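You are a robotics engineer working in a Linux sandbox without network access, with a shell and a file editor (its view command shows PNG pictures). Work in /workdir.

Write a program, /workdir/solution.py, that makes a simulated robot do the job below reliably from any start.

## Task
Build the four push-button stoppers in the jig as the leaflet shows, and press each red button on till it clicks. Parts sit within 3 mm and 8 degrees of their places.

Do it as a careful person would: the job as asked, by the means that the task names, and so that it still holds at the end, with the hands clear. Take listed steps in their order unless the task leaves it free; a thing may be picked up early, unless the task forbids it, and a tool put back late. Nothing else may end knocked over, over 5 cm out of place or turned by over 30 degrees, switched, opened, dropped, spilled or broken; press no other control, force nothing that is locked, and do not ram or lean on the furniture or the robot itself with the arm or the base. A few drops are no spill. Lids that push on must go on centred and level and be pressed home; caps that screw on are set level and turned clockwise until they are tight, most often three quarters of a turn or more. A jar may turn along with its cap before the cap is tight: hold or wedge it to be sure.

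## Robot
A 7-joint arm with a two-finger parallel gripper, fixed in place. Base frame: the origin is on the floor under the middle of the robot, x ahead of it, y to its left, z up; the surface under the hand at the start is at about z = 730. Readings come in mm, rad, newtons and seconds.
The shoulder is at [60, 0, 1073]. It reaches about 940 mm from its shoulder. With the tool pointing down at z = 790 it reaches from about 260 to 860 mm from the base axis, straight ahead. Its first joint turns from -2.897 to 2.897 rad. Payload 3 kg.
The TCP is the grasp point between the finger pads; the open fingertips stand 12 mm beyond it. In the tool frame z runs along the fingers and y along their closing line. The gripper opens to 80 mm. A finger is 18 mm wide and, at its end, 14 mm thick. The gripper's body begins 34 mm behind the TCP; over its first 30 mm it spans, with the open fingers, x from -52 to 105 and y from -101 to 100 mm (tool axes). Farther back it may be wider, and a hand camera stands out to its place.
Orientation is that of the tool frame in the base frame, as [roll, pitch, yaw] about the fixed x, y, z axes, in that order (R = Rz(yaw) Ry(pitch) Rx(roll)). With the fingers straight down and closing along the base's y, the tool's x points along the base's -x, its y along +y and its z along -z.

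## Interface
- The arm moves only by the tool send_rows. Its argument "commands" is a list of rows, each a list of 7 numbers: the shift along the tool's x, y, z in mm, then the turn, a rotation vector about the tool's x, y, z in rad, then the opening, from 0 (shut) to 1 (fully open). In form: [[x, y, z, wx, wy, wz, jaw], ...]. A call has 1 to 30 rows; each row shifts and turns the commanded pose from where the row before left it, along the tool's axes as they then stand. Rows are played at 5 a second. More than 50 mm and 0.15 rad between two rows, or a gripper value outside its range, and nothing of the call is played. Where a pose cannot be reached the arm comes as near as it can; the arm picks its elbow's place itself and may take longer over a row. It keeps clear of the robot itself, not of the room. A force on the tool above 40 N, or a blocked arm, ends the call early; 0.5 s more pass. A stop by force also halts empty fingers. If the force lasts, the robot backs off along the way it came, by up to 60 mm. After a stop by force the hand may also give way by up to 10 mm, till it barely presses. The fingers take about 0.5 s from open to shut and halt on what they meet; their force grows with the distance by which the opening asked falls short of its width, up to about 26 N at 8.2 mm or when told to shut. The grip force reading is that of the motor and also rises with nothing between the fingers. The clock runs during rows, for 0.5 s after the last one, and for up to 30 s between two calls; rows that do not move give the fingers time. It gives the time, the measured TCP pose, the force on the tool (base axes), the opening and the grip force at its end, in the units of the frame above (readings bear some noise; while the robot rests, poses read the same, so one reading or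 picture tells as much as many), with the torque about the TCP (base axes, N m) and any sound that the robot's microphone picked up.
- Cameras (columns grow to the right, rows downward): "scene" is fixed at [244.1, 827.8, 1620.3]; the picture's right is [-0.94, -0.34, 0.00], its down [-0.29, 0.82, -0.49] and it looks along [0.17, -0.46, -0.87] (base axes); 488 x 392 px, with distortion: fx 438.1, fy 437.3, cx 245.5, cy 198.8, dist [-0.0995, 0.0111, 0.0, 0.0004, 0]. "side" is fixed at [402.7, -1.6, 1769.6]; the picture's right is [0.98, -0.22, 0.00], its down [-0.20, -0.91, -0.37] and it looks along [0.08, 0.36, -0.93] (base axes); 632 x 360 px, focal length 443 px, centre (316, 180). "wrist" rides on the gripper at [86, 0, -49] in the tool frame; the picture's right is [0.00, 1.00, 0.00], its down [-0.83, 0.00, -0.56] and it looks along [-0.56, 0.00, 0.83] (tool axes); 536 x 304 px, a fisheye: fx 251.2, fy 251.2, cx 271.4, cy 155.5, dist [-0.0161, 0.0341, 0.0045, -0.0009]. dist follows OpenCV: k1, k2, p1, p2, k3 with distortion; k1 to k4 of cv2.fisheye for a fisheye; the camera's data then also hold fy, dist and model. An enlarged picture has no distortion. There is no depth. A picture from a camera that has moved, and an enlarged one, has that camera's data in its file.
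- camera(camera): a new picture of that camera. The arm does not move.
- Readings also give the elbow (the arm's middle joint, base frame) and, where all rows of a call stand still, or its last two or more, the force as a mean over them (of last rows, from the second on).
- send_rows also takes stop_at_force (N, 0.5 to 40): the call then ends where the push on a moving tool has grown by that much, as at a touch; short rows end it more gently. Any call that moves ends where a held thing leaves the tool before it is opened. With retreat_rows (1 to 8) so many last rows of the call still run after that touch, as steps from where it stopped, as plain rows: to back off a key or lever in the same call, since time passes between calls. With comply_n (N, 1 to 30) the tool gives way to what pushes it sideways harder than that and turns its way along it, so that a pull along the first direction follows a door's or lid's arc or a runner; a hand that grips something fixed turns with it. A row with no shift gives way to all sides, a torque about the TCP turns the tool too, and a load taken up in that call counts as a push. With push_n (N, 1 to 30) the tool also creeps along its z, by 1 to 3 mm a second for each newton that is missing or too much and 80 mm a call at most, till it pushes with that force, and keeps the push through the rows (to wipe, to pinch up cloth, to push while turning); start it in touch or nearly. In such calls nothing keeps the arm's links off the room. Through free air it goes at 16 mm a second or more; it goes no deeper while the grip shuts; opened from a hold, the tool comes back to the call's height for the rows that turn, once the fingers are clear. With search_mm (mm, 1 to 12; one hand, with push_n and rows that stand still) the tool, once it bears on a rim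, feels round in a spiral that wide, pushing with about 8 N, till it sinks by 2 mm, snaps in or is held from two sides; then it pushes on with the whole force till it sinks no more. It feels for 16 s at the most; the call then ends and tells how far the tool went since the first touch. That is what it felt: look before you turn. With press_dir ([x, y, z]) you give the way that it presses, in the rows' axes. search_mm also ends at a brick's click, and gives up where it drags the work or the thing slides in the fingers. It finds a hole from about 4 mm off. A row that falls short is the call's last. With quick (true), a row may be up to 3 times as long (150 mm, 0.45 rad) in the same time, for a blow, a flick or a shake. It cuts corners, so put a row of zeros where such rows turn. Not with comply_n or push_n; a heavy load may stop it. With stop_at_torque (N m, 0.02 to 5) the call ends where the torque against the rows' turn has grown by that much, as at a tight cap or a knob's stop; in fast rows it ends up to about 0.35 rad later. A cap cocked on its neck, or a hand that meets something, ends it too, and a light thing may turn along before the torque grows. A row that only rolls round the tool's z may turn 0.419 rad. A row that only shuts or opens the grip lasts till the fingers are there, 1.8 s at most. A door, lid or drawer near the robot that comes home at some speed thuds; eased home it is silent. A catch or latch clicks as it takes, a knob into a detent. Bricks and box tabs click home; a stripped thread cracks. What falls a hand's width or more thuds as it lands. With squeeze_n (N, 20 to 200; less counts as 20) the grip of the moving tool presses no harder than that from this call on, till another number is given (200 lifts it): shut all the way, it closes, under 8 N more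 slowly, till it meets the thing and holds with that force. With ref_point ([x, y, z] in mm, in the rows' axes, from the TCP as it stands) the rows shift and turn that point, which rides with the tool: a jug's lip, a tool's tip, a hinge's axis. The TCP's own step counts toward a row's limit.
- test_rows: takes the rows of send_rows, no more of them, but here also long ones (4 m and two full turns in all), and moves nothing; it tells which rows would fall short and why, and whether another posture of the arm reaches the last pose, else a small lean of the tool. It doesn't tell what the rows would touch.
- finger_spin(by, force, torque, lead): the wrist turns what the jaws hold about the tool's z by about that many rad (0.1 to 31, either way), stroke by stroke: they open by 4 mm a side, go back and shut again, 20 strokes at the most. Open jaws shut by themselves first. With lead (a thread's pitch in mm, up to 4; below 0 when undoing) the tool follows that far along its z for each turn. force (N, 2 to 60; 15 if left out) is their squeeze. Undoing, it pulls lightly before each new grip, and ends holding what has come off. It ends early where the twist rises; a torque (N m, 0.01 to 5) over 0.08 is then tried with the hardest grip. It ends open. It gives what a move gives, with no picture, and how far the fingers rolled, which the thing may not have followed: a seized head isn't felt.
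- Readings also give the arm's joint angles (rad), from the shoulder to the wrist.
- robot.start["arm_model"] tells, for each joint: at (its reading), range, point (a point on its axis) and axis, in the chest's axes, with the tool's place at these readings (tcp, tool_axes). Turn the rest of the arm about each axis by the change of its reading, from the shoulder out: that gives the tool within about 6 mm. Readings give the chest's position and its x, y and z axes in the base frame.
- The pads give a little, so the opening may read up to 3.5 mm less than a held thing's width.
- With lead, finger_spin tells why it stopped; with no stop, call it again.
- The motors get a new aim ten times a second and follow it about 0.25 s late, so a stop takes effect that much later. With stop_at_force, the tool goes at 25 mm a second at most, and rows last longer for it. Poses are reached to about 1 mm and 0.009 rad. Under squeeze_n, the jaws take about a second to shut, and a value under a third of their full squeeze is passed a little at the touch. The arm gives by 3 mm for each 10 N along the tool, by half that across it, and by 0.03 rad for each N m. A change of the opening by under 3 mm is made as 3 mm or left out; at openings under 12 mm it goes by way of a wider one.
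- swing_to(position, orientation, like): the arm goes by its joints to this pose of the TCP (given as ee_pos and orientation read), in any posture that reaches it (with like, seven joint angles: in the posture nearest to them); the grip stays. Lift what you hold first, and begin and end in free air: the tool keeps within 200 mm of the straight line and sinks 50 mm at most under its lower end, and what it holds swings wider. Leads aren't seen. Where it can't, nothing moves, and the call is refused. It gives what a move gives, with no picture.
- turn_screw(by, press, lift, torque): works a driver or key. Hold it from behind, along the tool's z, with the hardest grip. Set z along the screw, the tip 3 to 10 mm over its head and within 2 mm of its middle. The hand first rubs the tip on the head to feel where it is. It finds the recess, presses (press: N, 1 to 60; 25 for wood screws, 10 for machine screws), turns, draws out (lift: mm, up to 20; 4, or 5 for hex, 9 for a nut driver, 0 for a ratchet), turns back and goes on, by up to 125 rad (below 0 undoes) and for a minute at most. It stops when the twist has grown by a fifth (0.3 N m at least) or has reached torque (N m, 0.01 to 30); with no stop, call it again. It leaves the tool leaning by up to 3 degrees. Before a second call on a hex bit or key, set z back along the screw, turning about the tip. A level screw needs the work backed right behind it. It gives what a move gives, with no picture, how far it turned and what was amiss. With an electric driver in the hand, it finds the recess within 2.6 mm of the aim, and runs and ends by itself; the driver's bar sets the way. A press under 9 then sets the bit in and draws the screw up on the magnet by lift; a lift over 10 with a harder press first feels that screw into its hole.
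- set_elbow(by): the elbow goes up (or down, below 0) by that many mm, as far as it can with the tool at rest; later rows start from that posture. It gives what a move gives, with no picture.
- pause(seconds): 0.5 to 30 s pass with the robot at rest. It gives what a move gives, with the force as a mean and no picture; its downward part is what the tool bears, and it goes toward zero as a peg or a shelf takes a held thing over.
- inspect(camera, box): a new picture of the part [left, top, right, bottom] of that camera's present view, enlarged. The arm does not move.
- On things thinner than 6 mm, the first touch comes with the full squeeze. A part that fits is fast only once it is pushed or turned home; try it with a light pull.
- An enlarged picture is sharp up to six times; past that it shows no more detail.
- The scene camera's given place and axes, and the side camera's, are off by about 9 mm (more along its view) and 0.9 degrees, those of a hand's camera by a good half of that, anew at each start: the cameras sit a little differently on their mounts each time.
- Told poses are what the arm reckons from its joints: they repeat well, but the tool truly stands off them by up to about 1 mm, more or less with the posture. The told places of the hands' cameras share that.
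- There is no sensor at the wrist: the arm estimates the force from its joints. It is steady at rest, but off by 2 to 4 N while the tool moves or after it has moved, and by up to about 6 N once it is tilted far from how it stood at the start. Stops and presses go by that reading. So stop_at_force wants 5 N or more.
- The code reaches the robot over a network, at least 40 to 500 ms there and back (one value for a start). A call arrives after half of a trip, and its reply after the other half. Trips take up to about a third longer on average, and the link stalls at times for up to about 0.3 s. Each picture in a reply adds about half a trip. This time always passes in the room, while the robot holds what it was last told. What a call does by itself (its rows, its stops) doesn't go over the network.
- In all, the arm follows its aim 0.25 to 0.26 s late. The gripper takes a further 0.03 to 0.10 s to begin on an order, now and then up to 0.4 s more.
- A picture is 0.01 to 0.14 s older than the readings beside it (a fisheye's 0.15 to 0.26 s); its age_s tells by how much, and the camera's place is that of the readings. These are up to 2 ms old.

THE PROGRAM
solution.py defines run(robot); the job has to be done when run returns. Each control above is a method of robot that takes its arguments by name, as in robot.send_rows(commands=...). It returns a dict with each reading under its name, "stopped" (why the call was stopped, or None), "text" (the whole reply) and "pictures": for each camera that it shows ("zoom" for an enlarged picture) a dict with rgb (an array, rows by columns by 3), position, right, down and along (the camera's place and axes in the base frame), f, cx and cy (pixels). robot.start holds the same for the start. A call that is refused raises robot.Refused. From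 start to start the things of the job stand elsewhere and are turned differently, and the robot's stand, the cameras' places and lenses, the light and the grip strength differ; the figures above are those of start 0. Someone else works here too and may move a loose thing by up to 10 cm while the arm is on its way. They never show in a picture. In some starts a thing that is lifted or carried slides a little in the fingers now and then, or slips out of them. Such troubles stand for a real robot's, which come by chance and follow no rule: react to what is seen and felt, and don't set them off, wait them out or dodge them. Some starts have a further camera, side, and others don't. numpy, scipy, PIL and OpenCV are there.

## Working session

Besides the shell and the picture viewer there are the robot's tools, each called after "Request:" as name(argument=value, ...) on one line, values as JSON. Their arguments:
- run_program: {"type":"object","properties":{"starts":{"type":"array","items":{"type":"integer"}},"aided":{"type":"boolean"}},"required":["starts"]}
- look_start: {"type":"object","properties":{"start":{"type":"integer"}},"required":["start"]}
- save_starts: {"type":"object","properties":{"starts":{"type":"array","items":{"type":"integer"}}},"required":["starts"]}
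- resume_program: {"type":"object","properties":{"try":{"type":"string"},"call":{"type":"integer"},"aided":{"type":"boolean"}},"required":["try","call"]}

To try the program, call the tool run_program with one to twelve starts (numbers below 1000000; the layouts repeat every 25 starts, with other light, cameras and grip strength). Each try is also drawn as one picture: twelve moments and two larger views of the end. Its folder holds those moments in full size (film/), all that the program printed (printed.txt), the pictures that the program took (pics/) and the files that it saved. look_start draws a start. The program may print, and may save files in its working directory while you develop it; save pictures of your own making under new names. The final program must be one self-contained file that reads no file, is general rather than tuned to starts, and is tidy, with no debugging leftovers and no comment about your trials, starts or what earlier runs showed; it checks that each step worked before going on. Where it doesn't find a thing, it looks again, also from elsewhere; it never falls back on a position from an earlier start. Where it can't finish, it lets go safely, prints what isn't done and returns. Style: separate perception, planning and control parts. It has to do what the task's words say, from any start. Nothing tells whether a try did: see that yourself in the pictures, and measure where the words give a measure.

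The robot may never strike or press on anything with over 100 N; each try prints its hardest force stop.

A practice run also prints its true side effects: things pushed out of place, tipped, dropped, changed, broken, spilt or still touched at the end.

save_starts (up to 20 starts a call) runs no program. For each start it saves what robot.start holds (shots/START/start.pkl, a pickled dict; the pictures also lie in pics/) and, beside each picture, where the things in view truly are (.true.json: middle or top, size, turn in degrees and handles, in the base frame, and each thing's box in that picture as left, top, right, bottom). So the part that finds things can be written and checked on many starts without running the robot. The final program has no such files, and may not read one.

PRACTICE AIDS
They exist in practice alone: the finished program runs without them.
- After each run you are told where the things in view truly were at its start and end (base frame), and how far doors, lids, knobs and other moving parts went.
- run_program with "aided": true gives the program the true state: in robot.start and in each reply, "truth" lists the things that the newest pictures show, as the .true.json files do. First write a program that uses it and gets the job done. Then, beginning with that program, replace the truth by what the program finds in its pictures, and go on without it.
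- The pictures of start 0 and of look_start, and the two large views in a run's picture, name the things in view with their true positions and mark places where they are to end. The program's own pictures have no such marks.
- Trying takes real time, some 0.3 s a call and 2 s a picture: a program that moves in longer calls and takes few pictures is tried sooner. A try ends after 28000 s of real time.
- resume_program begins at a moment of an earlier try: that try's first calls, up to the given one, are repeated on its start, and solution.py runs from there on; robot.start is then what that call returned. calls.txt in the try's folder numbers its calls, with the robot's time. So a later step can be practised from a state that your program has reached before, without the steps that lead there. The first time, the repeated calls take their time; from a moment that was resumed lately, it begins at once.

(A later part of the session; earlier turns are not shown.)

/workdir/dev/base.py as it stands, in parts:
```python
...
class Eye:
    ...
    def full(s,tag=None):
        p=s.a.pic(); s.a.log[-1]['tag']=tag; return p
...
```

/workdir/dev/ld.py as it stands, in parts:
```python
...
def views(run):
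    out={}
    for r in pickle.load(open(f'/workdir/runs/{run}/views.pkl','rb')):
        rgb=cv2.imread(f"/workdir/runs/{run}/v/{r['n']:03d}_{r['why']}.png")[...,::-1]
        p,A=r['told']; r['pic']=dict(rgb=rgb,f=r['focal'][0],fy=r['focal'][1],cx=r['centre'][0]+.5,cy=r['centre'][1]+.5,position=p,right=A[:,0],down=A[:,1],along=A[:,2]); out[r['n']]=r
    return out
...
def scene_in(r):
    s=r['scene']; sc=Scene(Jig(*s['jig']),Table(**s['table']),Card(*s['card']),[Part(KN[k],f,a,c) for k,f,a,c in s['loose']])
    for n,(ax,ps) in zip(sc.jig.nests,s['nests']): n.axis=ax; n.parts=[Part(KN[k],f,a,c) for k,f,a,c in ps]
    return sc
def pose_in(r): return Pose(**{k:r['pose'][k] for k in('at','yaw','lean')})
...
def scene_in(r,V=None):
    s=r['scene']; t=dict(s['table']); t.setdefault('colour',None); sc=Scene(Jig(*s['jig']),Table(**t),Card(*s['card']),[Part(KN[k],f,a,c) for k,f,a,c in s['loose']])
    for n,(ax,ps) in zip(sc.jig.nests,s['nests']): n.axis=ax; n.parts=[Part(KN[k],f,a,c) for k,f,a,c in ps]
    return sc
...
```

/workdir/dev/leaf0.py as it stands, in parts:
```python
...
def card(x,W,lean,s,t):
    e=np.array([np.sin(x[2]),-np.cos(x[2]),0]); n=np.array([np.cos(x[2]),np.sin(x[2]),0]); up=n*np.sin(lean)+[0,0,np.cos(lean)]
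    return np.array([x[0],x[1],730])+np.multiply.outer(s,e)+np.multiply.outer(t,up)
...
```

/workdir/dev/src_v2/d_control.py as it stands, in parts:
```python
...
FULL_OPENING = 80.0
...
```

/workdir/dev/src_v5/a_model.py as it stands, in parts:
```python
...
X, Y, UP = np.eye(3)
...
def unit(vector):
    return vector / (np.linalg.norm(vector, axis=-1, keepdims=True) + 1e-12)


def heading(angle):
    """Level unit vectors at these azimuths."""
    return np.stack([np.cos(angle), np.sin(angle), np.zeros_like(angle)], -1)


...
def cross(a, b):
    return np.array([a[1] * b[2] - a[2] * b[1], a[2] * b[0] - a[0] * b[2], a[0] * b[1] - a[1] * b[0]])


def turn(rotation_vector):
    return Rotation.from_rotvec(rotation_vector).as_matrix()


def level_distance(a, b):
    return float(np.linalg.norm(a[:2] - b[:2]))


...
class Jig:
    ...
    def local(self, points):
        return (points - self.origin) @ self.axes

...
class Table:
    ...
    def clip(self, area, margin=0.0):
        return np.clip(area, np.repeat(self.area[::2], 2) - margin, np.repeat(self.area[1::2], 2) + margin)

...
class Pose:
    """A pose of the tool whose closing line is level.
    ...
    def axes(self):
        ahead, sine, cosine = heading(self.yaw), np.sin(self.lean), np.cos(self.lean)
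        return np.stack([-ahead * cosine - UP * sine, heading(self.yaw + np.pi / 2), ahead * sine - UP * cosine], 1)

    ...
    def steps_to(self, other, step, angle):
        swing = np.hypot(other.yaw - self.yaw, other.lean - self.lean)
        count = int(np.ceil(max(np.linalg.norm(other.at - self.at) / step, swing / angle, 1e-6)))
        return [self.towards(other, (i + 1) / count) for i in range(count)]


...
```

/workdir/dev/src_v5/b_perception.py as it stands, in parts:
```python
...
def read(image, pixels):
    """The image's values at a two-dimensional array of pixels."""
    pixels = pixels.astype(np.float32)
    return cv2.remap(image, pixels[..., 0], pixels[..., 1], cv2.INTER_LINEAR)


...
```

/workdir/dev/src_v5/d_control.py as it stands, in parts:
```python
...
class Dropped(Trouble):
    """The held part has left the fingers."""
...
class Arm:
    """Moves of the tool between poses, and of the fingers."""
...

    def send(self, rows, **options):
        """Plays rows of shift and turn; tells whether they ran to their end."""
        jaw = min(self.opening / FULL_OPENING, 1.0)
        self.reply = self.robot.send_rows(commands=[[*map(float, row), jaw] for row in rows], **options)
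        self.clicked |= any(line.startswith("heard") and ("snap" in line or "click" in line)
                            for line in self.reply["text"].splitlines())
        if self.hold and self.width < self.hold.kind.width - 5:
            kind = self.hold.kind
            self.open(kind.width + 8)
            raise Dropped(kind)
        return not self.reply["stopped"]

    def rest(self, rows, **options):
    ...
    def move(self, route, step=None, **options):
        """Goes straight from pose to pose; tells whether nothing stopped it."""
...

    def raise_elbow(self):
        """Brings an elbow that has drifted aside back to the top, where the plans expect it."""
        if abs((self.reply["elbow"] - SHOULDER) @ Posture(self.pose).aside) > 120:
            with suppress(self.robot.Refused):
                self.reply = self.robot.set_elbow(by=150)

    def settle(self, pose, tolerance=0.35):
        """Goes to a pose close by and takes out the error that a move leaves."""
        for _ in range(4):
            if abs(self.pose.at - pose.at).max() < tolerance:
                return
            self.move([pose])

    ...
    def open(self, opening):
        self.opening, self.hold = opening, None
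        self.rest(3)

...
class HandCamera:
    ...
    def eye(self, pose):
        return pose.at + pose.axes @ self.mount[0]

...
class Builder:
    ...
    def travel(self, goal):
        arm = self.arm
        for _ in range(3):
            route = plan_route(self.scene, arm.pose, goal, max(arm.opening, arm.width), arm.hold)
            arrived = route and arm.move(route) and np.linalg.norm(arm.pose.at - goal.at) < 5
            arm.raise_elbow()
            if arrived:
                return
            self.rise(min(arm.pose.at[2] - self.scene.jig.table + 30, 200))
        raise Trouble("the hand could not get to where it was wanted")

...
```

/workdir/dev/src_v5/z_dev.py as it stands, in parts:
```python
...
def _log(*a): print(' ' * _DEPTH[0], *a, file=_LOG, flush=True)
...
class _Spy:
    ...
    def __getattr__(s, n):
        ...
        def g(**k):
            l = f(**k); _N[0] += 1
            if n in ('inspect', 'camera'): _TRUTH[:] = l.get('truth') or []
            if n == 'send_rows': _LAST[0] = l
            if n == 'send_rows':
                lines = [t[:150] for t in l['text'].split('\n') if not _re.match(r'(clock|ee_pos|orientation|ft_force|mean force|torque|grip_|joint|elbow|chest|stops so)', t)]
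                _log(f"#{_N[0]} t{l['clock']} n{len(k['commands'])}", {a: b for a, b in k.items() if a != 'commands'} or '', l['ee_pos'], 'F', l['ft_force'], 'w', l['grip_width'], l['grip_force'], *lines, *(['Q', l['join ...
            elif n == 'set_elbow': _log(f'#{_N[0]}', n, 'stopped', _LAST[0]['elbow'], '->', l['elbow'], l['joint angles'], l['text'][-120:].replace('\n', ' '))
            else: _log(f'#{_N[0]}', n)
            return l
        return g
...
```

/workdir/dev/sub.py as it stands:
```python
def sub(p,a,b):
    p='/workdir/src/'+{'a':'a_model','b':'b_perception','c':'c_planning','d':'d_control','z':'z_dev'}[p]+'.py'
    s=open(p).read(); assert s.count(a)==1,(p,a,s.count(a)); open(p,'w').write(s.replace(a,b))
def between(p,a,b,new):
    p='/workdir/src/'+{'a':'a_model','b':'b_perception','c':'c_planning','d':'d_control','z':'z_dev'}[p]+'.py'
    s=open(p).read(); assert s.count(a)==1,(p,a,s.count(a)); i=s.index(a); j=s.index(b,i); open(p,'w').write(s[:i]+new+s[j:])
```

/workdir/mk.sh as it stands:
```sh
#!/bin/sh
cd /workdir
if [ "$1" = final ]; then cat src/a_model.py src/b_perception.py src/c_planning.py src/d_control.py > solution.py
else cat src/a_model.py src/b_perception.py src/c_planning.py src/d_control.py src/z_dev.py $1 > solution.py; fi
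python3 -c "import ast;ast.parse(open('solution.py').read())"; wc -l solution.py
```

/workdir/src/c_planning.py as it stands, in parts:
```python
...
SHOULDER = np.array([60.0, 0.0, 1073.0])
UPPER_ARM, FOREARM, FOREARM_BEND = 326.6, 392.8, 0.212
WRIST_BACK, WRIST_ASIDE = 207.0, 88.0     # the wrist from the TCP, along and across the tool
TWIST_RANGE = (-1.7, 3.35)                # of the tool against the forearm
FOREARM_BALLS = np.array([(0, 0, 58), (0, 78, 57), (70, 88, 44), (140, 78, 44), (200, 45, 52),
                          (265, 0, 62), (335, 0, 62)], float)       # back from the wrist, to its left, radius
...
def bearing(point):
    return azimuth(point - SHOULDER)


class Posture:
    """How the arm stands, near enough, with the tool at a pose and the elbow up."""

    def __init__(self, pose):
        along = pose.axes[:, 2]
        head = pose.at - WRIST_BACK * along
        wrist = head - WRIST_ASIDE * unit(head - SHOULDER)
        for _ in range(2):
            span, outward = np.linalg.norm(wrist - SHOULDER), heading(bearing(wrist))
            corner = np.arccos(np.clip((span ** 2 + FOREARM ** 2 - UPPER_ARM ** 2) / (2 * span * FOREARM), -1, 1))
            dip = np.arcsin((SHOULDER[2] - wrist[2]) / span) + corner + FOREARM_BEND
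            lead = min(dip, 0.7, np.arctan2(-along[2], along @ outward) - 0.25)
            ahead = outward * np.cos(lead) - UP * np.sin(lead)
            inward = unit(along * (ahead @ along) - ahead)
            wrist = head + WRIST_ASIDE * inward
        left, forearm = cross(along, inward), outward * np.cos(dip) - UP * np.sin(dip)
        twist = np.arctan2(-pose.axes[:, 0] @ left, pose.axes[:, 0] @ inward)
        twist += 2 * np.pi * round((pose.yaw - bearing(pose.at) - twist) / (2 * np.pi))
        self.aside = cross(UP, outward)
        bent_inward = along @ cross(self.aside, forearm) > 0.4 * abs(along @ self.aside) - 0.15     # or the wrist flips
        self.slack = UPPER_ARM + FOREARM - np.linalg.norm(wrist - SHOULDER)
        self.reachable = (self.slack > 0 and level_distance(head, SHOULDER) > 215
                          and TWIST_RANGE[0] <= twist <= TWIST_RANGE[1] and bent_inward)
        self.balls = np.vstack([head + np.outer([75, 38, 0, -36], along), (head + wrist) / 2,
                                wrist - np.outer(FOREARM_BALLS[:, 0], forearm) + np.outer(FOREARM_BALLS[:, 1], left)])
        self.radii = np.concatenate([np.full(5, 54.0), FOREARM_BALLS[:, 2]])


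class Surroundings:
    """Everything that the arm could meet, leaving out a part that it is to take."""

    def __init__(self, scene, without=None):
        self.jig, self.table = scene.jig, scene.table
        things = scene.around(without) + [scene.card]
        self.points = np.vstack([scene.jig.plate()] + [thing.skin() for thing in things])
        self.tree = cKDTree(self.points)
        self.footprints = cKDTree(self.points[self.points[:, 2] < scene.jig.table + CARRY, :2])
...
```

```bash
cd /workdir; cat > /tmp/d7.py <<'EOF'
exec(open('/workdir/dev/ld.py').read())
V=views('027_start28')
M=pickle.load(open('/workdir/shots/3/start.pkl','rb'))['arm_model']
def fk(q):
    R=np.eye(3); t=np.zeros(3); pts=[]; ax=[]
    for a,p,u,qq in zip(M['at'],M['point'],M['axis'],q):
        p=np.array(p); u=np.array(u); pts.append(R@p+t); ax.append(R@u)
        Rj=turn(u*(qq-a)); t=R@(p-Rj@p)+t; R=R@Rj
    return np.array(pts)+[0,0,1073],np.array(ax),R@np.array(M['tcp'])+t+[0,0,1073]
for n in (267,269,283,291):
    r=V[n]; sc=scene_in(r); pts,ax,tcp=fk(r['q']); P=Posture(pose_in(r))
    print(n,r['q'],'tcp',sc.jig.local(tcp).round(),'elbow',sc.jig.local(pts[3]).round(),pts[3].round(),'wrist',sc.jig.local(pts[5]).round(),'model wrist',sc.jig.local(P.balls[5]).round(),'model near elbow',sc.jig.local(P.balls[-1]).round())
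print(sc.table, sc.jig.local(sc.card.foot))
EOF
python3 /tmp/d7.py; ls runs/027_start28/film runs/027_start28/pics | head -30
```

```text
267 [-0.415, 0.517, -0.051, 2.018, 0.052, 0.609, -0.504] tcp [ 37.   0. 102.] elbow [-137. -331.  577.] [ 267.  -96. 1307.] wrist [ -4. -77. 309.] model wrist [ -2. -79. 309.] model near elbow [ -88. -249.  584.]
269 [-0.843, 1.269, 0.291, 0.965, -0.75, 0.178, -2.684] tcp [294. 172. 110.] elbow [  -6. -304.  362.] [ 294. -227. 1091.] wrist [204. -14. 201.] model wrist [169.   4. 194.] model near elbow [  14. -204.  405.]
283 [-0.644, 1.229, 0.005, 1.03, -0.051, 0.096, -3.098] tcp [292. 172. 107.] elbow [ -38. -278.  371.] [ 320. -195. 1101.] wrist [170.   2. 191.] model wrist [169.   4. 192.] model near elbow [  14. -204.  405.]
291 [-0.29, 0.918, -0.379, 1.463, -0.707, 0.757, -1.246] tcp [247.  36. 107.] elbow [-119. -262.  474.] [ 336. -114. 1204.] wrist [102.  -6. 274.] model wrist [107.  -4. 278.] model near elbow [ -26. -211.  505.]
Table(left=np.float64(-466.0), right=np.float64(464.0), near=np.float64(-252.0), far=330.0, walls=[1], colour=array([4.91479 , 4.793993, 4.652426], dtype=float32)) [-10.95993033 185.71976868   0.        ]
runs/027_start28/film:
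00_0s.png
01_38s.png
02_62s.png
03_100s.png
04_133s.png
05_188s.png
06_237s.png
07_330s.png
08_419s.png
09_579s.png
10_679s.png
11_768s.png

runs/027_start28/pics:
000_scene.json
000_scene.png
000_side.json
000_side.png
000_wrist.json
000_wrist.png
001_wrist.json
001_wrist.png
003_wrist.json
003_wrist.png
007_zoom.json
007_zoom.png
010_zoom.json
010_zoom.png
014_zoom.json
```

View /workdir/runs/027_start28/film.png

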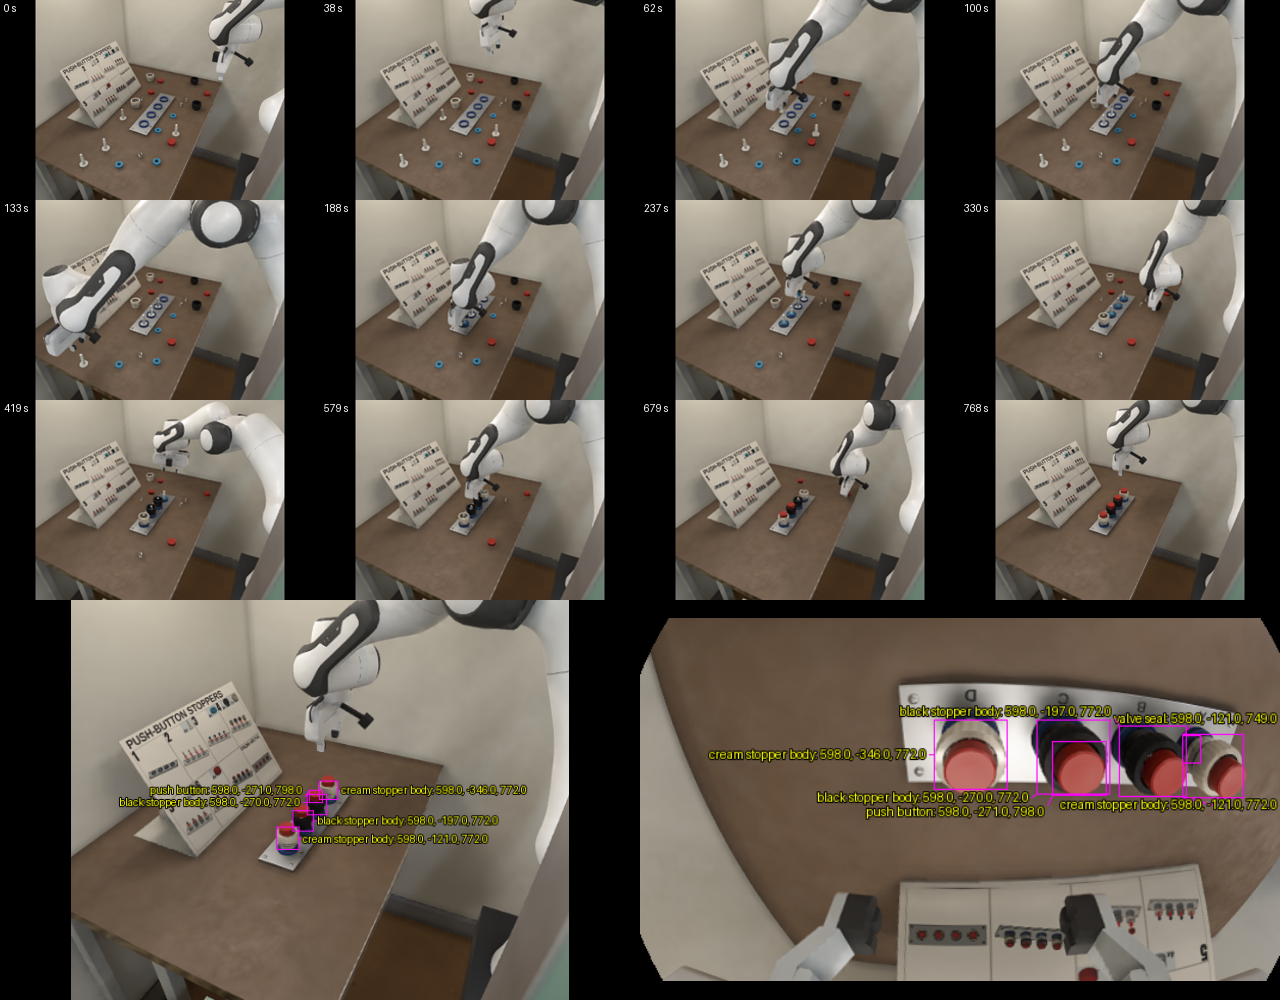

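```bash
cd /workdir; cat > dev/t_post.py <<'EOF'
exec(open('/workdir/dev/ld.py').read())
M=pickle.load(open('/workdir/shots/3/start.pkl','rb'))['arm_model']
def fk(q):
    R=np.eye(3); t=np.zeros(3); pts=[]; ax=[]
    for a,p,u,qq in zip(M['at'],M['point'],M['axis'],q):
        p=np.array(p); u=np.array(u); pts.append(R@p+t); ax.append(R@u)
        Rj=turn(u*(qq-a)); t=R@(p-Rj@p)+t; R=R@Rj
    return np.array(pts)+[0,0,1073],np.array(ax),R@np.array(M['tcp'])+t+[0,0,1073]
def real_balls(q):
    pts,ax,tcp=fk(q); wrist,forearm,left=pts[5],ax[4],ax[5]
    return wrist-np.outer(FOREARM_BALLS[:,0],forearm)+np.outer(FOREARM_BALLS[:,1],left)
if __name__=='__main__':
  rows=[]
  for d in sorted(glob.glob('/workdir/runs/'+sys.argv[1]+'_start*')):
    try: R=pickle.load(open(d+'/views.pkl','rb'))
    except Exception: continue
    for r in R:
        if 'q' not in r or not r['scene']: continue
        pose=pose_in(r); P=Posture(pose); B=real_balls(r['q']); dev=np.linalg.norm(B-P.balls[6:],axis=1)
        rows.append((dev[:4].max(),(B-P.balls[6:])[:4,2].min(),d[14:],r['n'],r['why'],np.degrees(pose.lean),np.degrees(pose.yaw-bearing(pose.at)),pose.at[2]-730,(B[:,2]-FOREARM_BALLS[:,2]).min()-730,r['q']))
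  for lo,hi in ((0,3),(3,12),(12,22),(22,30),(30,40),(40,60)):
    S=[x for x in rows if lo<=abs(x[5])<hi]
    if S: print(lo,hi,len(S),'dev pct',np.percentile([x[0] for x in S],[50,90,99,100]).round(),'drop',np.percentile([x[1] for x in S],[50,10,1,0]).round())
  for x in sorted(rows,key=lambda x:x[1])[:22]: print(*[round(v) if isinstance(v,float) else v for v in x])
EOF
python3 dev/t_post.py "02[0-7]"
```

```text
Traceback (most recent call last):
  File "/workdir/dev/t_post.py", line 19, in <module>
    pose=pose_in(r); P=Posture(pose); B=real_balls(r['q']); dev=np.linalg.norm(B-P.balls[6:],axis=1)
                                                                               ~^~~~~~~~~~~~
ValueError: operands could not be broadcast together with shapes (7,3) (6,3) 
```

```bash
cd /workdir; sed -i 's/balls\[6:\]/balls[5:]/g' dev/t_post.py; python3 dev/t_post.py "02[0-7]"
```

```text
0 3 1352 dev pct [ 21.  51.  76. 100.] drop [ -1.  -4. -10. -24.]
3 12 189 dev pct [10. 35. 63. 69.] drop [ -0.  -4. -10. -16.]
12 22 93 dev pct [24. 43. 74. 75.] drop [ -1.  -7. -11. -11.]
22 30 7 dev pct [38. 58. 74. 76.] drop [ -1. -11. -20. -21.]
30 40 9 dev pct [ 38.  77. 107. 111.] drop [ -6. -18. -23. -23.]
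40 60 50 dev pct [32. 59. 74. 78.] drop [ -3. -23. -31. -34.]
78 -34 026_start3 94 look_over -45 89 91 152 [-0.086, 1.004, -0.735, 1.59, -0.19, 0.927, -1.194]
70 -28 022_start26 190 look_over -45 89 90 156 [1.955, 0.955, -0.689, 1.632, -0.265, 0.918, -1.14]
70 -26 026_start3 51 look_over -45 112 109 154 [-0.105, 1.018, -0.66, 1.471, -0.375, 0.684, -1.407]
66 -25 027_start28 269 look_over -45 180 110 119 [-0.843, 1.269, 0.291, 0.965, -0.75, 0.178, -2.684]
82 -24 021_start8 448 study 0 -91 108 257 [0.721, 1.133, -0.866, 1.248, 0.864, 1.14, 1.22]
59 -24 026_start3 71 look_over -45 89 110 166 [-0.33, 1.169, -0.665, 1.124, -0.173, 1.15, -1.26]
111 -23 027_start28 280 study 35 -33 92 139 [-0.061, 1.25, -0.74, 1.22, 0.522, 0.417, 0.518]
56 -23 026_start3 63 look_over -45 89 110 164 [-0.384, 1.187, -0.649, 1.08, -0.187, 1.168, -1.262]
56 -23 022_start26 183 look_over -45 90 90 145 [1.532, 1.251, -0.668, 1.019, -0.15, 1.155, -1.281]
76 -21 022_start31 272 look_over 25 -50 107 189 [0.579, 1.339, -0.852, 0.911, 0.567, 0.871, 0.827]
65 -17 020_start6 516 look_over 32 90 91 216 [-0.276, 1.084, 0.654, 1.3, -0.014, 0.974, -1.751]
69 -16 021_start8 41 look_over -10 43 304 449 [0.932, 0.534, -1.031, 1.705, 0.335, 1.281, -0.967]
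69 -16 021_start8 42 look_over -10 43 304 449 [0.932, 0.534, -1.031, 1.705, 0.335, 1.281, -0.967]
52 -15 026_start3 84 look_over -45 120 92 123 [-0.244, 1.267, -0.607, 1.007, -0.283, 0.742, -1.609]
64 -13 022_start31 248 study 0 -61 119 268 [0.716, 1.03, -0.675, 1.251, 0.658, 1.08, 0.766]
33 -13 021_start3 267 look_over -45 180 108 124 [-0.738, 1.244, 0.131, 1.0, -0.379, 0.122, -2.894]
61 -12 026_start3 61 study 0 -61 120 268 [-0.281, 1.014, -0.651, 1.267, 0.632, 1.058, 0.77]
39 -12 026_start3 41 look_over -45 175 109 116 [-0.726, 1.227, 0.094, 1.011, -0.576, 0.143, -2.608]
100 -12 020_start6 166 check_hold 0 5 72 221 [-0.061, 0.656, 0.719, 2.135, -0.761, 0.625, 0.422]
60 -12 021_start3 248 look_over 0 5 104 253 [-0.529, 1.042, -0.616, 1.234, 0.611, 1.047, -0.356]
70 -11 021_start5 438 look_over 0 175 92 242 [0.031, 0.963, 0.609, 1.421, -0.623, 0.955, -2.731]
61 -11 020_start11 84 study 0 -91 131 279 [1.562, 0.942, -0.621, 1.349, 0.576, 1.03, 1.318]
```

```bash
cd /workdir; cat > dev/exp12.py <<'EOF'

def _ideal(arm):
    pose = arm.pose; P = Posture(pose); q = list(arm.reply['joint angles'])
    wrist = P.balls[5]; left = unit(P.balls[6] - wrist); forearm = unit(wrist - P.balls[-1]); along = pose.axes[:, 2]
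    q5 = np.arctan2(cross(P.aside, left) @ forearm, P.aside @ left)
    inward = cross(left, along)
    twist = np.arctan2(-pose.axes[:, 0] @ left, pose.axes[:, 0] @ inward)
    twist += 2 * np.pi * round((pose.yaw - bearing(pose.at) - twist) / (2 * np.pi))
    return [bearing(wrist), q[1], 0.0, q[3], float(q5), float(np.arccos(forearm @ along)), float(-twist)]
def _swing(robot, arm):
    like = _ideal(arm); t = arm.reply['clock']
    print('now ', arm.reply['joint angles'], arm.reply['ee_pos'], '\nlike', np.round(like, 3).tolist())
    try:
        arm.reply = robot.swing_to(position=arm.reply['ee_pos'], orientation=arm.reply['orientation'], like=like)
        print('got ', arm.reply['joint angles'], arm.reply['ee_pos'], round(arm.reply['clock'] - t, 1), [l[:200] for l in arm.reply['text'].split('\n') if not _re.match(r'(clock|ee_pos|orientation|ft_force|mean force|torque|grip_|joint|elbow|chest|stops so)', l)])
    except robot.Refused as e: print('refused', e)
def _job(robot):
    arm = Arm(robot); p = arm.pose
    _swing(robot, arm)
    for goal in (Pose(p.at + [-135, 46, 30], p.yaw - 1.3, p.lean), Pose(p.at + [-200, 46, 60], p.yaw - 3.1, 0.0), Pose(p.at + [-100, 46, 30], p.yaw, 0.0), Pose(p.at + [-100, 46, 30], p.yaw - 4, 0.0)):
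        arm.move([goal]); _swing(robot, arm)
_run = _job
EOF
./mk.sh dev/exp12.py
```

```text
1968 solution.py
```

Request:
resume_program(try="027_start28", call=270, aided=true)

```text
start 28: the program ran to its end; ended at 415 s after 10 calls; force stops 0; side effects: none; picture: runs/028_start28/film.png
truly, at the start (base frame, mm): valve stem middle [445.0, -132.0, 758.0], turned -5.0 degrees; valve seal middle [524.0, -116.0, 734.0], turned 12.0 degrees; cream stopper body middle [712.0, -240.0, 749.0], turned 45.0 degrees; button spring middle [525.0, 44.0, 737.0], turned -37.0 degrees; valve stem middle [715.0, -125.0, 758.0], turned 72.0 degrees; valve seal middle [454.0, 45.0, 734.0], turned 45.0 degrees; black stopper body middle [419.0, -356.0, 749.0], turned 82.0 degrees; button spring middle [489.0, -402.0, 737.0], turned 100.0 degrees; valve stem middle [672.0, 71.0, 758.0], turned 32.0 degrees; valve seal middle [502.0, -243.0, 734.0], turned 161.0 degrees; black stopper body middle [506.0, -605.0, 749.0], turned -64.0 degrees; button spring middle [710.0, -304.0, 737.0], turned -55.0 degrees; valve stem middle [699.0, 174.0, 758.0], turned 53.0 degrees; valve seal middle [574.0, 119.0, 734.0], turned -83.0 degrees; cream stopper body middle [775.0, -530.0, 749.0], turned -72.0 degrees; button spring middle [500.0, -351.0, 737.0], turned 72.0 degrees
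truly, at the end (base frame, mm): valve stem middle [597.0, -196.0, 768.0], turned -1.0 degrees; valve seal middle [597.0, -121.0, 749.0], turned 10.0 degrees; cream stopper body middle [597.0, -121.0, 772.0], turned 40.0 degrees; button spring middle [525.0, 44.0, 737.0], turned -37.0 degrees; valve stem middle [597.0, -121.0, 768.0], turned 67.0 degrees; valve seal middle [598.0, -271.0, 749.0], turned 41.0 degrees; black stopper body middle [598.0, -196.0, 772.0], turned 83.0 degrees; button spring middle [489.0, -402.0, 737.0], turned 100.0 degrees; valve stem middle [597.0, -271.0, 768.0], turned 31.0 degrees; valve seal middle [597.0, -196.0, 749.0], turned 165.0 degrees; black stopper body middle [597.0, -270.0, 772.0], turned -15.0 degrees; button spring middle [710.0, -304.0, 737.0], turned -55.0 degrees; valve stem middle [597.0, -345.0, 768.0], turned 52.0 degrees; valve seal middle [597.0, -345.0, 749.0], turned -81.0 degrees; cream stopper body middle [775.0, -530.0, 749.0], turned -72.0 degrees; button spring middle [500.0, -351.0, 737.0], turned 72.0 degrees
now  [-0.845, 1.276, 0.295, 0.963, -0.747, 0.169, -2.684] [770.1, -526.1, 837.7] 
like [-0.638, 1.276, 0.0, 0.963, -0.005, 0.092, -3.136]
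got  [-0.66, 1.232, 0.03, 1.023, -0.075, 0.098, -3.091] [770.6, -525.6, 837.5] 1.7 []
now  [0.183, 1.23, -1.047, 1.478, 0.234, 0.737, -1.723] [634.3, -479.8, 867.5] 
like [-0.555, 1.23, 0.0, 1.478, -0.994, 0.993, -1.14]
got  [-0.325, 0.867, -0.318, 1.443, -0.747, 0.866, -1.215] [634.2, -479.7, 868.0] 2.1 []
now  [-0.565, 0.67, -0.232, 1.567, 0.178, 0.925, -0.255] [570.3, -480.4, 897.0] 
like [-0.755, 0.67, 0.0, 1.567, -0.0, 0.917, -0.154]
got  [-0.74, 0.658, -0.017, 1.569, 0.01, 0.916, -0.161] [570.4, -480.4, 896.6] 1.1 []
now  [-0.932, 1.047, 0.464, 1.04, -0.44, 1.143, -2.997] [670.4, -479.8, 868.2] 
like [-0.666, 1.047, 0.0, 1.04, -0.0, 1.098, -3.169]
got  [-0.677, 0.991, 0.019, 1.052, -0.019, 1.103, -3.161] [670.3, -479.6, 868.7] 1.6 []
now  [-0.347, 1.07, -0.562, 1.045, 0.534, 1.154, 0.628] [669.7, -480.2, 867.3] 
like [-0.667, 1.07, 0.0, 1.045, -0.002, 1.089, 0.837]
got  [-0.625, 0.991, -0.068, 1.059, 0.063, 1.094, 0.81] [669.9, -480.1, 867.2] 1.6 []
```

```bash
cd /workdir; python3 - <<'EOF'
exec(open('dev/sub.py').read())
s=open('src/c_planning.py').read()
a=s.index('class Posture:'); b=s.index('class Surroundings:')
s=s[:a]+'''def angle_about(axis, start, end):
    return np.arctan2(cross(start, end) @ axis, start @ end)


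class Posture:
    """How the arm stands, near enough, with the tool at a pose and the elbow up."""

    def __init__(self, pose):
        along = pose.axes[:, 2]
        head = pose.at - WRIST_BACK * along
        wrist = head - WRIST_ASIDE * unit(head - SHOULDER)
        for _ in range(2):
            span, outward = np.linalg.norm(wrist - SHOULDER), heading(bearing(wrist))
            bend = np.arccos(np.clip((span ** 2 - FOREARM ** 2 - UPPER_ARM ** 2) / (2 * UPPER_ARM * FOREARM), -1, 1))
            corner = np.arcsin(UPPER_ARM * np.sin(bend) / span)
            dip = np.arcsin((SHOULDER[2] - wrist[2]) / span) + corner + FOREARM_BEND
            lead = min(dip, 0.7, np.arctan2(-along[2], along @ outward) - 0.25)
            ahead = outward * np.cos(lead) - UP * np.sin(lead)
            inward = unit(along * (ahead @ along) - ahead)
            wrist = head + WRIST_ASIDE * inward
        aside, left, forearm = cross(UP, outward), cross(along, inward), outward * np.cos(dip) - UP * np.sin(dip)
        twist = angle_about(along, pose.axes[:, 0], inward)
        twist += 2 * np.pi * round((pose.yaw - bearing(pose.at) - twist) / (2 * np.pi))
        elbow = bend + UPPER_ARM_BEND + FOREARM_BEND
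        self.joints = np.array([bearing(wrist), dip + np.pi / 2 - elbow, 0, elbow,
                                angle_about(forearm, aside, left), angle_about(left, forearm, along), -twist])
        self.slack = UPPER_ARM + FOREARM - np.linalg.norm(wrist - SHOULDER)
        bent_inward = along @ cross(aside, forearm) > 0.4 * abs(along @ aside) - 0.15       # or the wrist flips
        self.reachable = (self.slack > 0 and level_distance(head, SHOULDER) > 215
                          and TWIST_RANGE[0] <= twist <= TWIST_RANGE[1] and bent_inward)
        self.balls = np.vstack([head + np.outer([75, 38, 0, -36], along), (head + wrist) / 2,
                                wrist - np.outer(FOREARM_BALLS[:, 0], forearm) + np.outer(FOREARM_BALLS[:, 1], left)])
        self.radii = np.concatenate([np.full(5, 54.0), FOREARM_BALLS[:, 2]])


'''+s[b:]
s=s.replace("UPPER_ARM, FOREARM, FOREARM_BEND = 326.6, 392.8, 0.212\n","UPPER_ARM, FOREARM = 326.6, 392.8\nUPPER_ARM_BEND, FOREARM_BEND = 0.255, 0.212     # of each against the axis of the joint that rolls it\n")
open('src/c_planning.py','w').write(s)
EOF
cat > /tmp/d8.py <<'EOF'
__name__='x'; exec(open('/workdir/dev/t_post.py').read())
def fkR(q):
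    R=np.eye(3)
    for a,u,qq in zip(M['at'],M['axis'],q): R=R@turn(np.array(u)*(qq-a))
    return R@np.array(M['tool_axes']).T
def nearest(pose,like):
    f=lambda q: np.concatenate([(fk(q)[2]-pose.at)*1.0,Rotation.from_matrix(fkR(q).T@pose.axes).as_rotvec()*300,(q-like)*0.5])
    return least_squares(f,like).x
rng=np.random.default_rng(0); rows=[]
for d in sorted(glob.glob('/workdir/runs/02[0-7]_start*')):
    try: R=pickle.load(open(d+'/views.pkl','rb'))
    except Exception: continue
    for r in R:
        if 'q' not in r or not r['scene']: continue
        pose=pose_in(r)
        if abs(pose.lean)<0.3 and rng.random()>0.08: continue
        P=Posture(pose); q=np.array(r['q']); qn=nearest(pose,P.joints); dev=real_balls(qn)-P.balls[5:]
        drift=abs(P.joints-q).max(); like=q+(P.joints-q)*min(1,0.3/drift); q1=nearest(pose,like)
        stray=np.linalg.norm(fk((q+q1)/2)[2]-(fk(q)[2]+fk(q1)[2])/2)
        rows.append((np.degrees(pose.lean),np.degrees(pose.yaw-bearing(pose.at)),level_distance(pose.at,SHOULDER),drift,abs(qn-P.joints).max(),np.linalg.norm(dev[:4],axis=1).max(),dev[:4,2].min(),stray,np.linalg.norm(fk(P.joints)[2]-pose.at)))
A=np.array(rows); np.set_printoptions(suppress=True,precision=2,linewidth=150)
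for lo,hi in ((0,3),(3,17),(17,30),(30,40),(40,60)):
    S=A[(abs(A[:,0])>=lo)&(abs(A[:,0])<hi)]; print(lo,hi,len(S),*[f'{n} {np.percentile(S[:,i],[50,90,100] if n!="drop" else [50,10,0])}' for i,n in ((3,'drift'),(4,'resid'),(5,'dev'),(6,'drop'),(7,'stray'))])
print(A[np.argsort(-A[:,5])[:10]])
EOF
python3 /tmp/d8.py
```

```text
0 3 114 drift [0.27 0.57 1.02] resid [0.   0.   0.01] dev [0.05 0.12 0.56] drop [ 0.   -0.01 -0.03] stray [1.98 4.61 5.99]
3 17 19 drift [0.32 0.46 0.73] resid [0.   0.02 0.07] dev [0.36 2.79 8.69] drop [-0.01 -0.04 -0.16] stray [0.93 3.96 4.99]
17 30 12 drift [0.35 0.67 1.03] resid [0.03 0.31 0.49] dev [ 4.02 26.52 53.98] drop [ 0.18 -0.02 -1.56] stray [1.05 4.68 4.85]
30 40 9 drift [0.5  0.92 1.26] resid [0.03 0.21 0.47] dev [ 5.09 24.05 54.31] drop [ 1.01  0.01 -0.  ] stray [3.55 4.94 5.93]
40 60 50 drift [0.36 0.67 0.75] resid [0.04 0.28 0.4 ] dev [ 5.59 32.38 46.32] drop [ 1.14 -0.17 -5.04] stray [2.16 5.67 6.51]
[[ 34.78  80.05 428.49   0.83   0.47  54.31   1.1    2.    78.31]
 [ 25.38  86.22 388.05   0.57   0.49  53.98   2.04   0.71  65.45]
 [-47.61  86.29 394.47   0.42   0.4   46.32  14.72   0.29  77.25]
 [ 42.4   91.01 378.64   0.65   0.39  45.93  -5.04   1.12  73.62]
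 [-50.08  87.92 415.58   0.43   0.39  45.12  15.17   0.68  75.69]
 [-44.92  88.84 448.39   0.39   0.36  41.61  14.17   0.56  69.5 ]
 [-55.    88.91 510.92   0.47   0.29  33.71  13.14   4.38  54.37]
 [-45.09  89.65 525.     0.35   0.28  32.24  11.9    3.28  54.63]
 [-45.09 109.14 627.68   0.29   0.27  31.94  14.12   0.25  52.68]
 [-45.09 108.38 626.71   0.28   0.27  31.46  13.85   0.27  52.06]]
```

```bash
cd /workdir; grep -c " Q \[" runs/02[0-7]*/log.txt | grep -v ":0"; python3 - <<'EOF'
exec(open('dev/sub.py').read())
sub('d','''    def send(self, rows, **options):
        """Plays rows of shift and turn; tells whether they ran to their end."""
        jaw = min(self.opening / FULL_OPENING, 1.0)
        self.reply = self.robot.send_rows(commands=[[*map(float, row), jaw] for row in rows], **options)
        self.clicked |= any(line.startswith("heard") and ("snap" in line or "click" in line)
                            for line in self.reply["text"].splitlines())
        if self.hold and self.width < self.hold.kind.width - 5:
            kind = self.hold.kind
            self.open(kind.width + 8)
            raise Dropped(kind)
        return not self.reply["stopped"]
''','''    def heed(self, reply):
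        """Takes in the reply to a move; tells whether that ran to its end."""
        self.reply = reply
        self.clicked |= any(line.startswith("heard") and ("snap" in line or "click" in line)
                            for line in reply["text"].splitlines())
        if self.hold and self.width < self.hold.kind.width - 5:
            kind = self.hold.kind
            self.open(kind.width + 8)
            raise Dropped(kind)
        return not reply["stopped"]

    def send(self, rows, **options):
        """Plays rows of shift and turn."""
        jaw = min(self.opening / FULL_OPENING, 1.0)
        return self.heed(self.robot.send_rows(commands=[[*map(float, row), jaw] for row in rows], **options))
''')
s=open('src/d_control.py').read()
a=s.index('    def raise_elbow(self):'); b=s.index('    def settle(self')
s=s[:a]+'''    def mend_posture(self, tolerance):
        """Undoes a drift from the posture that the plans expect, in swings so small that the tool stays put."""
        place = {"position": self.reply["ee_pos"], "orientation": self.reply["orientation"]}
        joints, wanted = np.array(self.reply["joint angles"]), Posture(self.pose).joints
        drift = abs(wanted - joints).max()
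        steps = np.linspace(joints, wanted, int(drift / 0.2) + 2)[1:] if drift > tolerance else []
        with suppress(self.robot.Refused):
            return all(self.heed(self.robot.swing_to(**place, like=step.tolist())) for step in steps)
        return True

    def follow(self, route):
        """Moves along a route; where the tool leans far, and the forearm hangs low, in stages that keep its posture."""
        if max(abs(pose.lean) for pose in [self.pose, *route]) < 0.4:
            return self.move(route) and self.mend_posture(0.6)
        stages = [pose for a, b in zip([self.pose] + route, route) for pose in a.steps_to(b, 120, 0.45)]
        return all(self.move([pose]) and self.mend_posture(0.12) for pose in stages)

'''+s[b:]
open('src/d_control.py','w').write(s)
sub('d','''            arrived = route and arm.move(route) and np.linalg.norm(arm.pose.at - goal.at) < 5
            arm.raise_elbow()
            if arrived:
                return
''','''            if route and arm.follow(route) and np.linalg.norm(arm.pose.at - goal.at) < 5:
                return
''')
sub('z','''            elif n == 'set_elbow': _log(f'#{_N[0]}', n, 'stopped', _LAST[0]['elbow'], '->', l['elbow'], l['joint angles'], l['text'][-120:].replace('\\n', ' '))
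''','''            elif n == 'swing_to': _log(f'#{_N[0]}', n, np.round(np.array(l['ee_pos']) - k['position'], 1).tolist(), 'off', round(abs(np.array(l['joint angles']) - k['like']).max(), 2), l['joint angles'], *[t[:150] for t in l['text'].split('\\n') if not _re.match(r'(clock|ee_pos|orientation|ft_force|mean force|torque|grip_|joint|elbow|chest|stops so)', t)])
''')
EOF
awk 'length>120' src/[abcd]*.py; grep -n "aside" src/d_control.py; ./mk.sh
```

```text
1967 solution.py
```

Request:
run_program(starts=[53,56,76])

```text
start 53: the program ran to its end; ended at 1078 s after 610 calls; force stops 0; side effects: none; picture: runs/029_start53/film.png
truly, at the start (base frame, mm): valve stem middle [445.0, -132.0, 758.0], turned -5.0 degrees; valve seal middle [524.0, -116.0, 734.0], turned 12.0 degrees; cream stopper body middle [712.0, -240.0, 749.0], turned 45.0 degrees; button spring middle [525.0, 44.0, 737.0], turned -37.0 degrees; valve stem middle [715.0, -124.0, 758.0], turned 72.0 degrees; valve seal middle [454.0, 45.0, 734.0], turned 45.0 degrees; black stopper body middle [419.0, -356.0, 749.0], turned 82.0 degrees; button spring middle [489.0, -402.0, 737.0], turned 100.0 degrees; valve stem middle [672.0, 72.0, 758.0], turned 32.0 degrees; valve seal middle [502.0, -243.0, 734.0], turned 161.0 degrees; black stopper body middle [507.0, -605.0, 749.0], turned -64.0 degrees; button spring middle [711.0, -304.0, 737.0], turned -55.0 degrees; valve stem middle [699.0, 174.0, 758.0], turned 53.0 degrees; valve seal middle [574.0, 119.0, 734.0], turned -83.0 degrees; cream stopper body middle [775.0, -530.0, 749.0], turned -72.0 degrees; button spring middle [500.0, -351.0, 737.0], turned 72.0 degrees
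truly, at the end (base frame, mm): valve stem middle [598.0, -196.0, 768.0], turned -1.0 degrees; valve seal middle [598.0, -121.0, 749.0], turned 10.0 degrees; cream stopper body middle [599.0, -121.0, 772.0], turned 39.0 degrees; button spring middle [598.0, -121.0, 782.0], turned -35.0 degrees; valve stem middle [598.0, -121.0, 768.0], turned 77.0 degrees; valve seal middle [598.0, -271.0, 749.0], turned 43.0 degrees; black stopper body middle [598.0, -197.0, 772.0], turned 81.0 degrees; button spring middle [599.0, -346.0, 782.0], turned 97.0 degrees; valve stem middle [598.0, -271.0, 768.0], turned 45.0 degrees; valve seal middle [598.0, -196.0, 749.0], turned 165.0 degrees; black stopper body middle [598.0, -271.0, 772.0], turned -16.0 degrees; button spring middle [598.0, -196.0, 782.0], turned -104.0 degrees; valve stem middle [598.0, -346.0, 768.0], turned 52.0 degrees; valve seal middle [598.0, -346.0, 749.0], turned -79.0 degrees; cream stopper body middle [598.0, -346.0, 772.0], turned -148.0 degrees; button spring middle [599.0, -271.0, 782.0], turned 84.0 degrees
All four stoppers are built and their buttons clicked.

start 56: the program ran to its end; ended at 832 s after 517 calls; force stops 0; side effects: none; picture: runs/029_start56/film.png
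truly, at the start (base frame, mm): valve stem middle [191.0, 483.0, 758.0], turned -173.0 degrees; valve seal middle [327.0, 381.0, 734.0], turned 12.0 degrees; cream stopper body middle [552.0, 115.0, 749.0], turned 0.0 degrees; button spring middle [425.0, 274.0, 737.0], turned 115.0 degrees; valve stem middle [299.0, 611.0, 758.0], turned -167.0 degrees; valve seal middle [482.0, 223.0, 734.0], turned 45.0 degrees; black stopper body middle [893.0, 89.0, 749.0], turned -9.0 degrees; button spring middle [554.0, -5.0, 737.0], turned 48.0 degrees; valve stem middle [306.0, 533.0, 758.0], turned 45.0 degrees; valve seal middle [271.0, 414.0, 734.0], turned 42.0 degrees; black stopper body middle [857.0, 199.0, 749.0], turned -73.0 degrees; button spring middle [699.0, 207.0, 737.0], turned -103.0 degrees; valve stem middle [583.0, 400.0, 758.0], turned -12.0 degrees; valve seal middle [349.0, 267.0, 734.0], turned -174.0 degrees; cream stopper body middle [631.0, 355.0, 749.0], turned -144.0 degrees; button spring middle [674.0, 315.0, 737.0], turned -32.0 degrees
truly, at the end (base frame, mm): valve stem middle [596.0, 249.0, 768.0], turned -169.0 degrees; valve seal middle [438.0, 408.0, 749.0], turned 17.0 degrees; cream stopper body middle [596.0, 248.0, 772.0], turned -4.0 degrees; button spring middle [438.0, 409.0, 782.0], turned 119.0 degrees; valve stem middle [544.0, 302.0, 768.0], turned -164.0 degrees; valve seal middle [491.0, 355.0, 749.0], turned 47.0 degrees; black stopper body middle [544.0, 302.0, 772.0], turned 44.0 degrees; button spring middle [597.0, 249.0, 782.0], turned 48.0 degrees; valve stem middle [491.0, 356.0, 768.0], turned 50.0 degrees; valve seal middle [596.0, 249.0, 749.0], turned 38.0 degrees; black stopper body middle [491.0,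 355.0, 772.0], turned -77.0 degrees; button spring middle [544.0, 302.0, 782.0], turned -91.0 degrees; valve stem middle [437.0, 409.0, 768.0], turned -8.0 degrees; valve seal middle [544.0, 302.0, 749.0], turned -179.0 degrees; cream stopper body middle [437.0, 408.0, 772.0], turned -116.0 degrees; button spring middle [491.0, 355.0, 782.0], turned -59.0 degrees
All four stoppers are built and their buttons clicked.

start 76: the program ran to its end; ended at 990 s after 527 calls; force stops 0; side effects: none; picture: runs/029_start76/film.png
truly, at the start (base frame, mm): valve stem middle [37.0, 462.0, 758.0], turned 79.0 degrees; valve seal middle [241.0, 621.0, 734.0], turned 9.0 degrees; cream stopper body middle [652.0, 44.0, 749.0], turned -7.0 degrees; button spring middle [96.0, 503.0, 737.0], turned 116.0 degrees; valve stem middle [238.0, 520.0, 758.0], turned -56.0 degrees; valve seal middle [310.0, 563.0, 734.0], turned 166.0 degrees; black stopper body middle [443.0, 30.0, 749.0], turned 60.0 degrees; button spring middle [350.0, 596.0, 737.0], turned -48.0 degrees; valve stem middle [182.0, 318.0, 758.0], turned -116.0 degrees; valve seal middle [470.0, 640.0, 734.0], turned 144.0 degrees; black stopper body middle [716.0, 144.0, 749.0], turned 76.0 degrees; button spring middle [376.0, 295.0, 737.0], turned 58.0 degrees; valve stem middle [288.0, 341.0, 758.0], turned -158.0 degrees; valve seal middle [181.0, 591.0, 734.0], turned -118.0 degrees; cream stopper body middle [568.0, 124.0, 749.0], turned 47.0 degrees; button spring middle [287.0, 207.0, 737.0], turned -108.0 degrees
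truly, at the end (base frame, mm): valve stem middle [490.0, 285.0, 768.0], turned 77.0 degrees; valve seal middle [385.0, 391.0, 749.0], turned 6.0 degrees; cream stopper body middle [490.0, 284.0, 772.0], turned 68.0 degrees; button spring middle [438.0, 338.0, 782.0], turned 122.0 degrees; valve stem middle [385.0, 391.0, 768.0], turned -57.0 degrees; valve seal middle [331.0, 444.0, 749.0], turned 169.0 degrees; black stopper body middle [384.0, 390.0, 772.0], turned 56.0 degrees; button spring middle [332.0, 445.0, 782.0], turned -52.0 degrees; valve stem middle [438.0, 338.0, 768.0], turned -115.0 degrees; valve seal middle [489.0, 284.0, 749.0], turned 156.0 degrees; black stopper body middle [438.0, 338.0, 772.0], turned 124.0 degrees; button spring middle [490.0, 285.0, 782.0], turned 56.0 degrees; valve stem middle [331.0, 445.0, 768.0], turned -154.0 degrees; valve seal middle [438.0, 338.0, 749.0], turned -117.0 degrees; cream stopper body middle [332.0, 444.0, 772.0], turned 44.0 degrees; push button middle [331.0, 445.0, 798.0], turned 107.0 degrees
All four stoppers are built and their buttons clicked.
```

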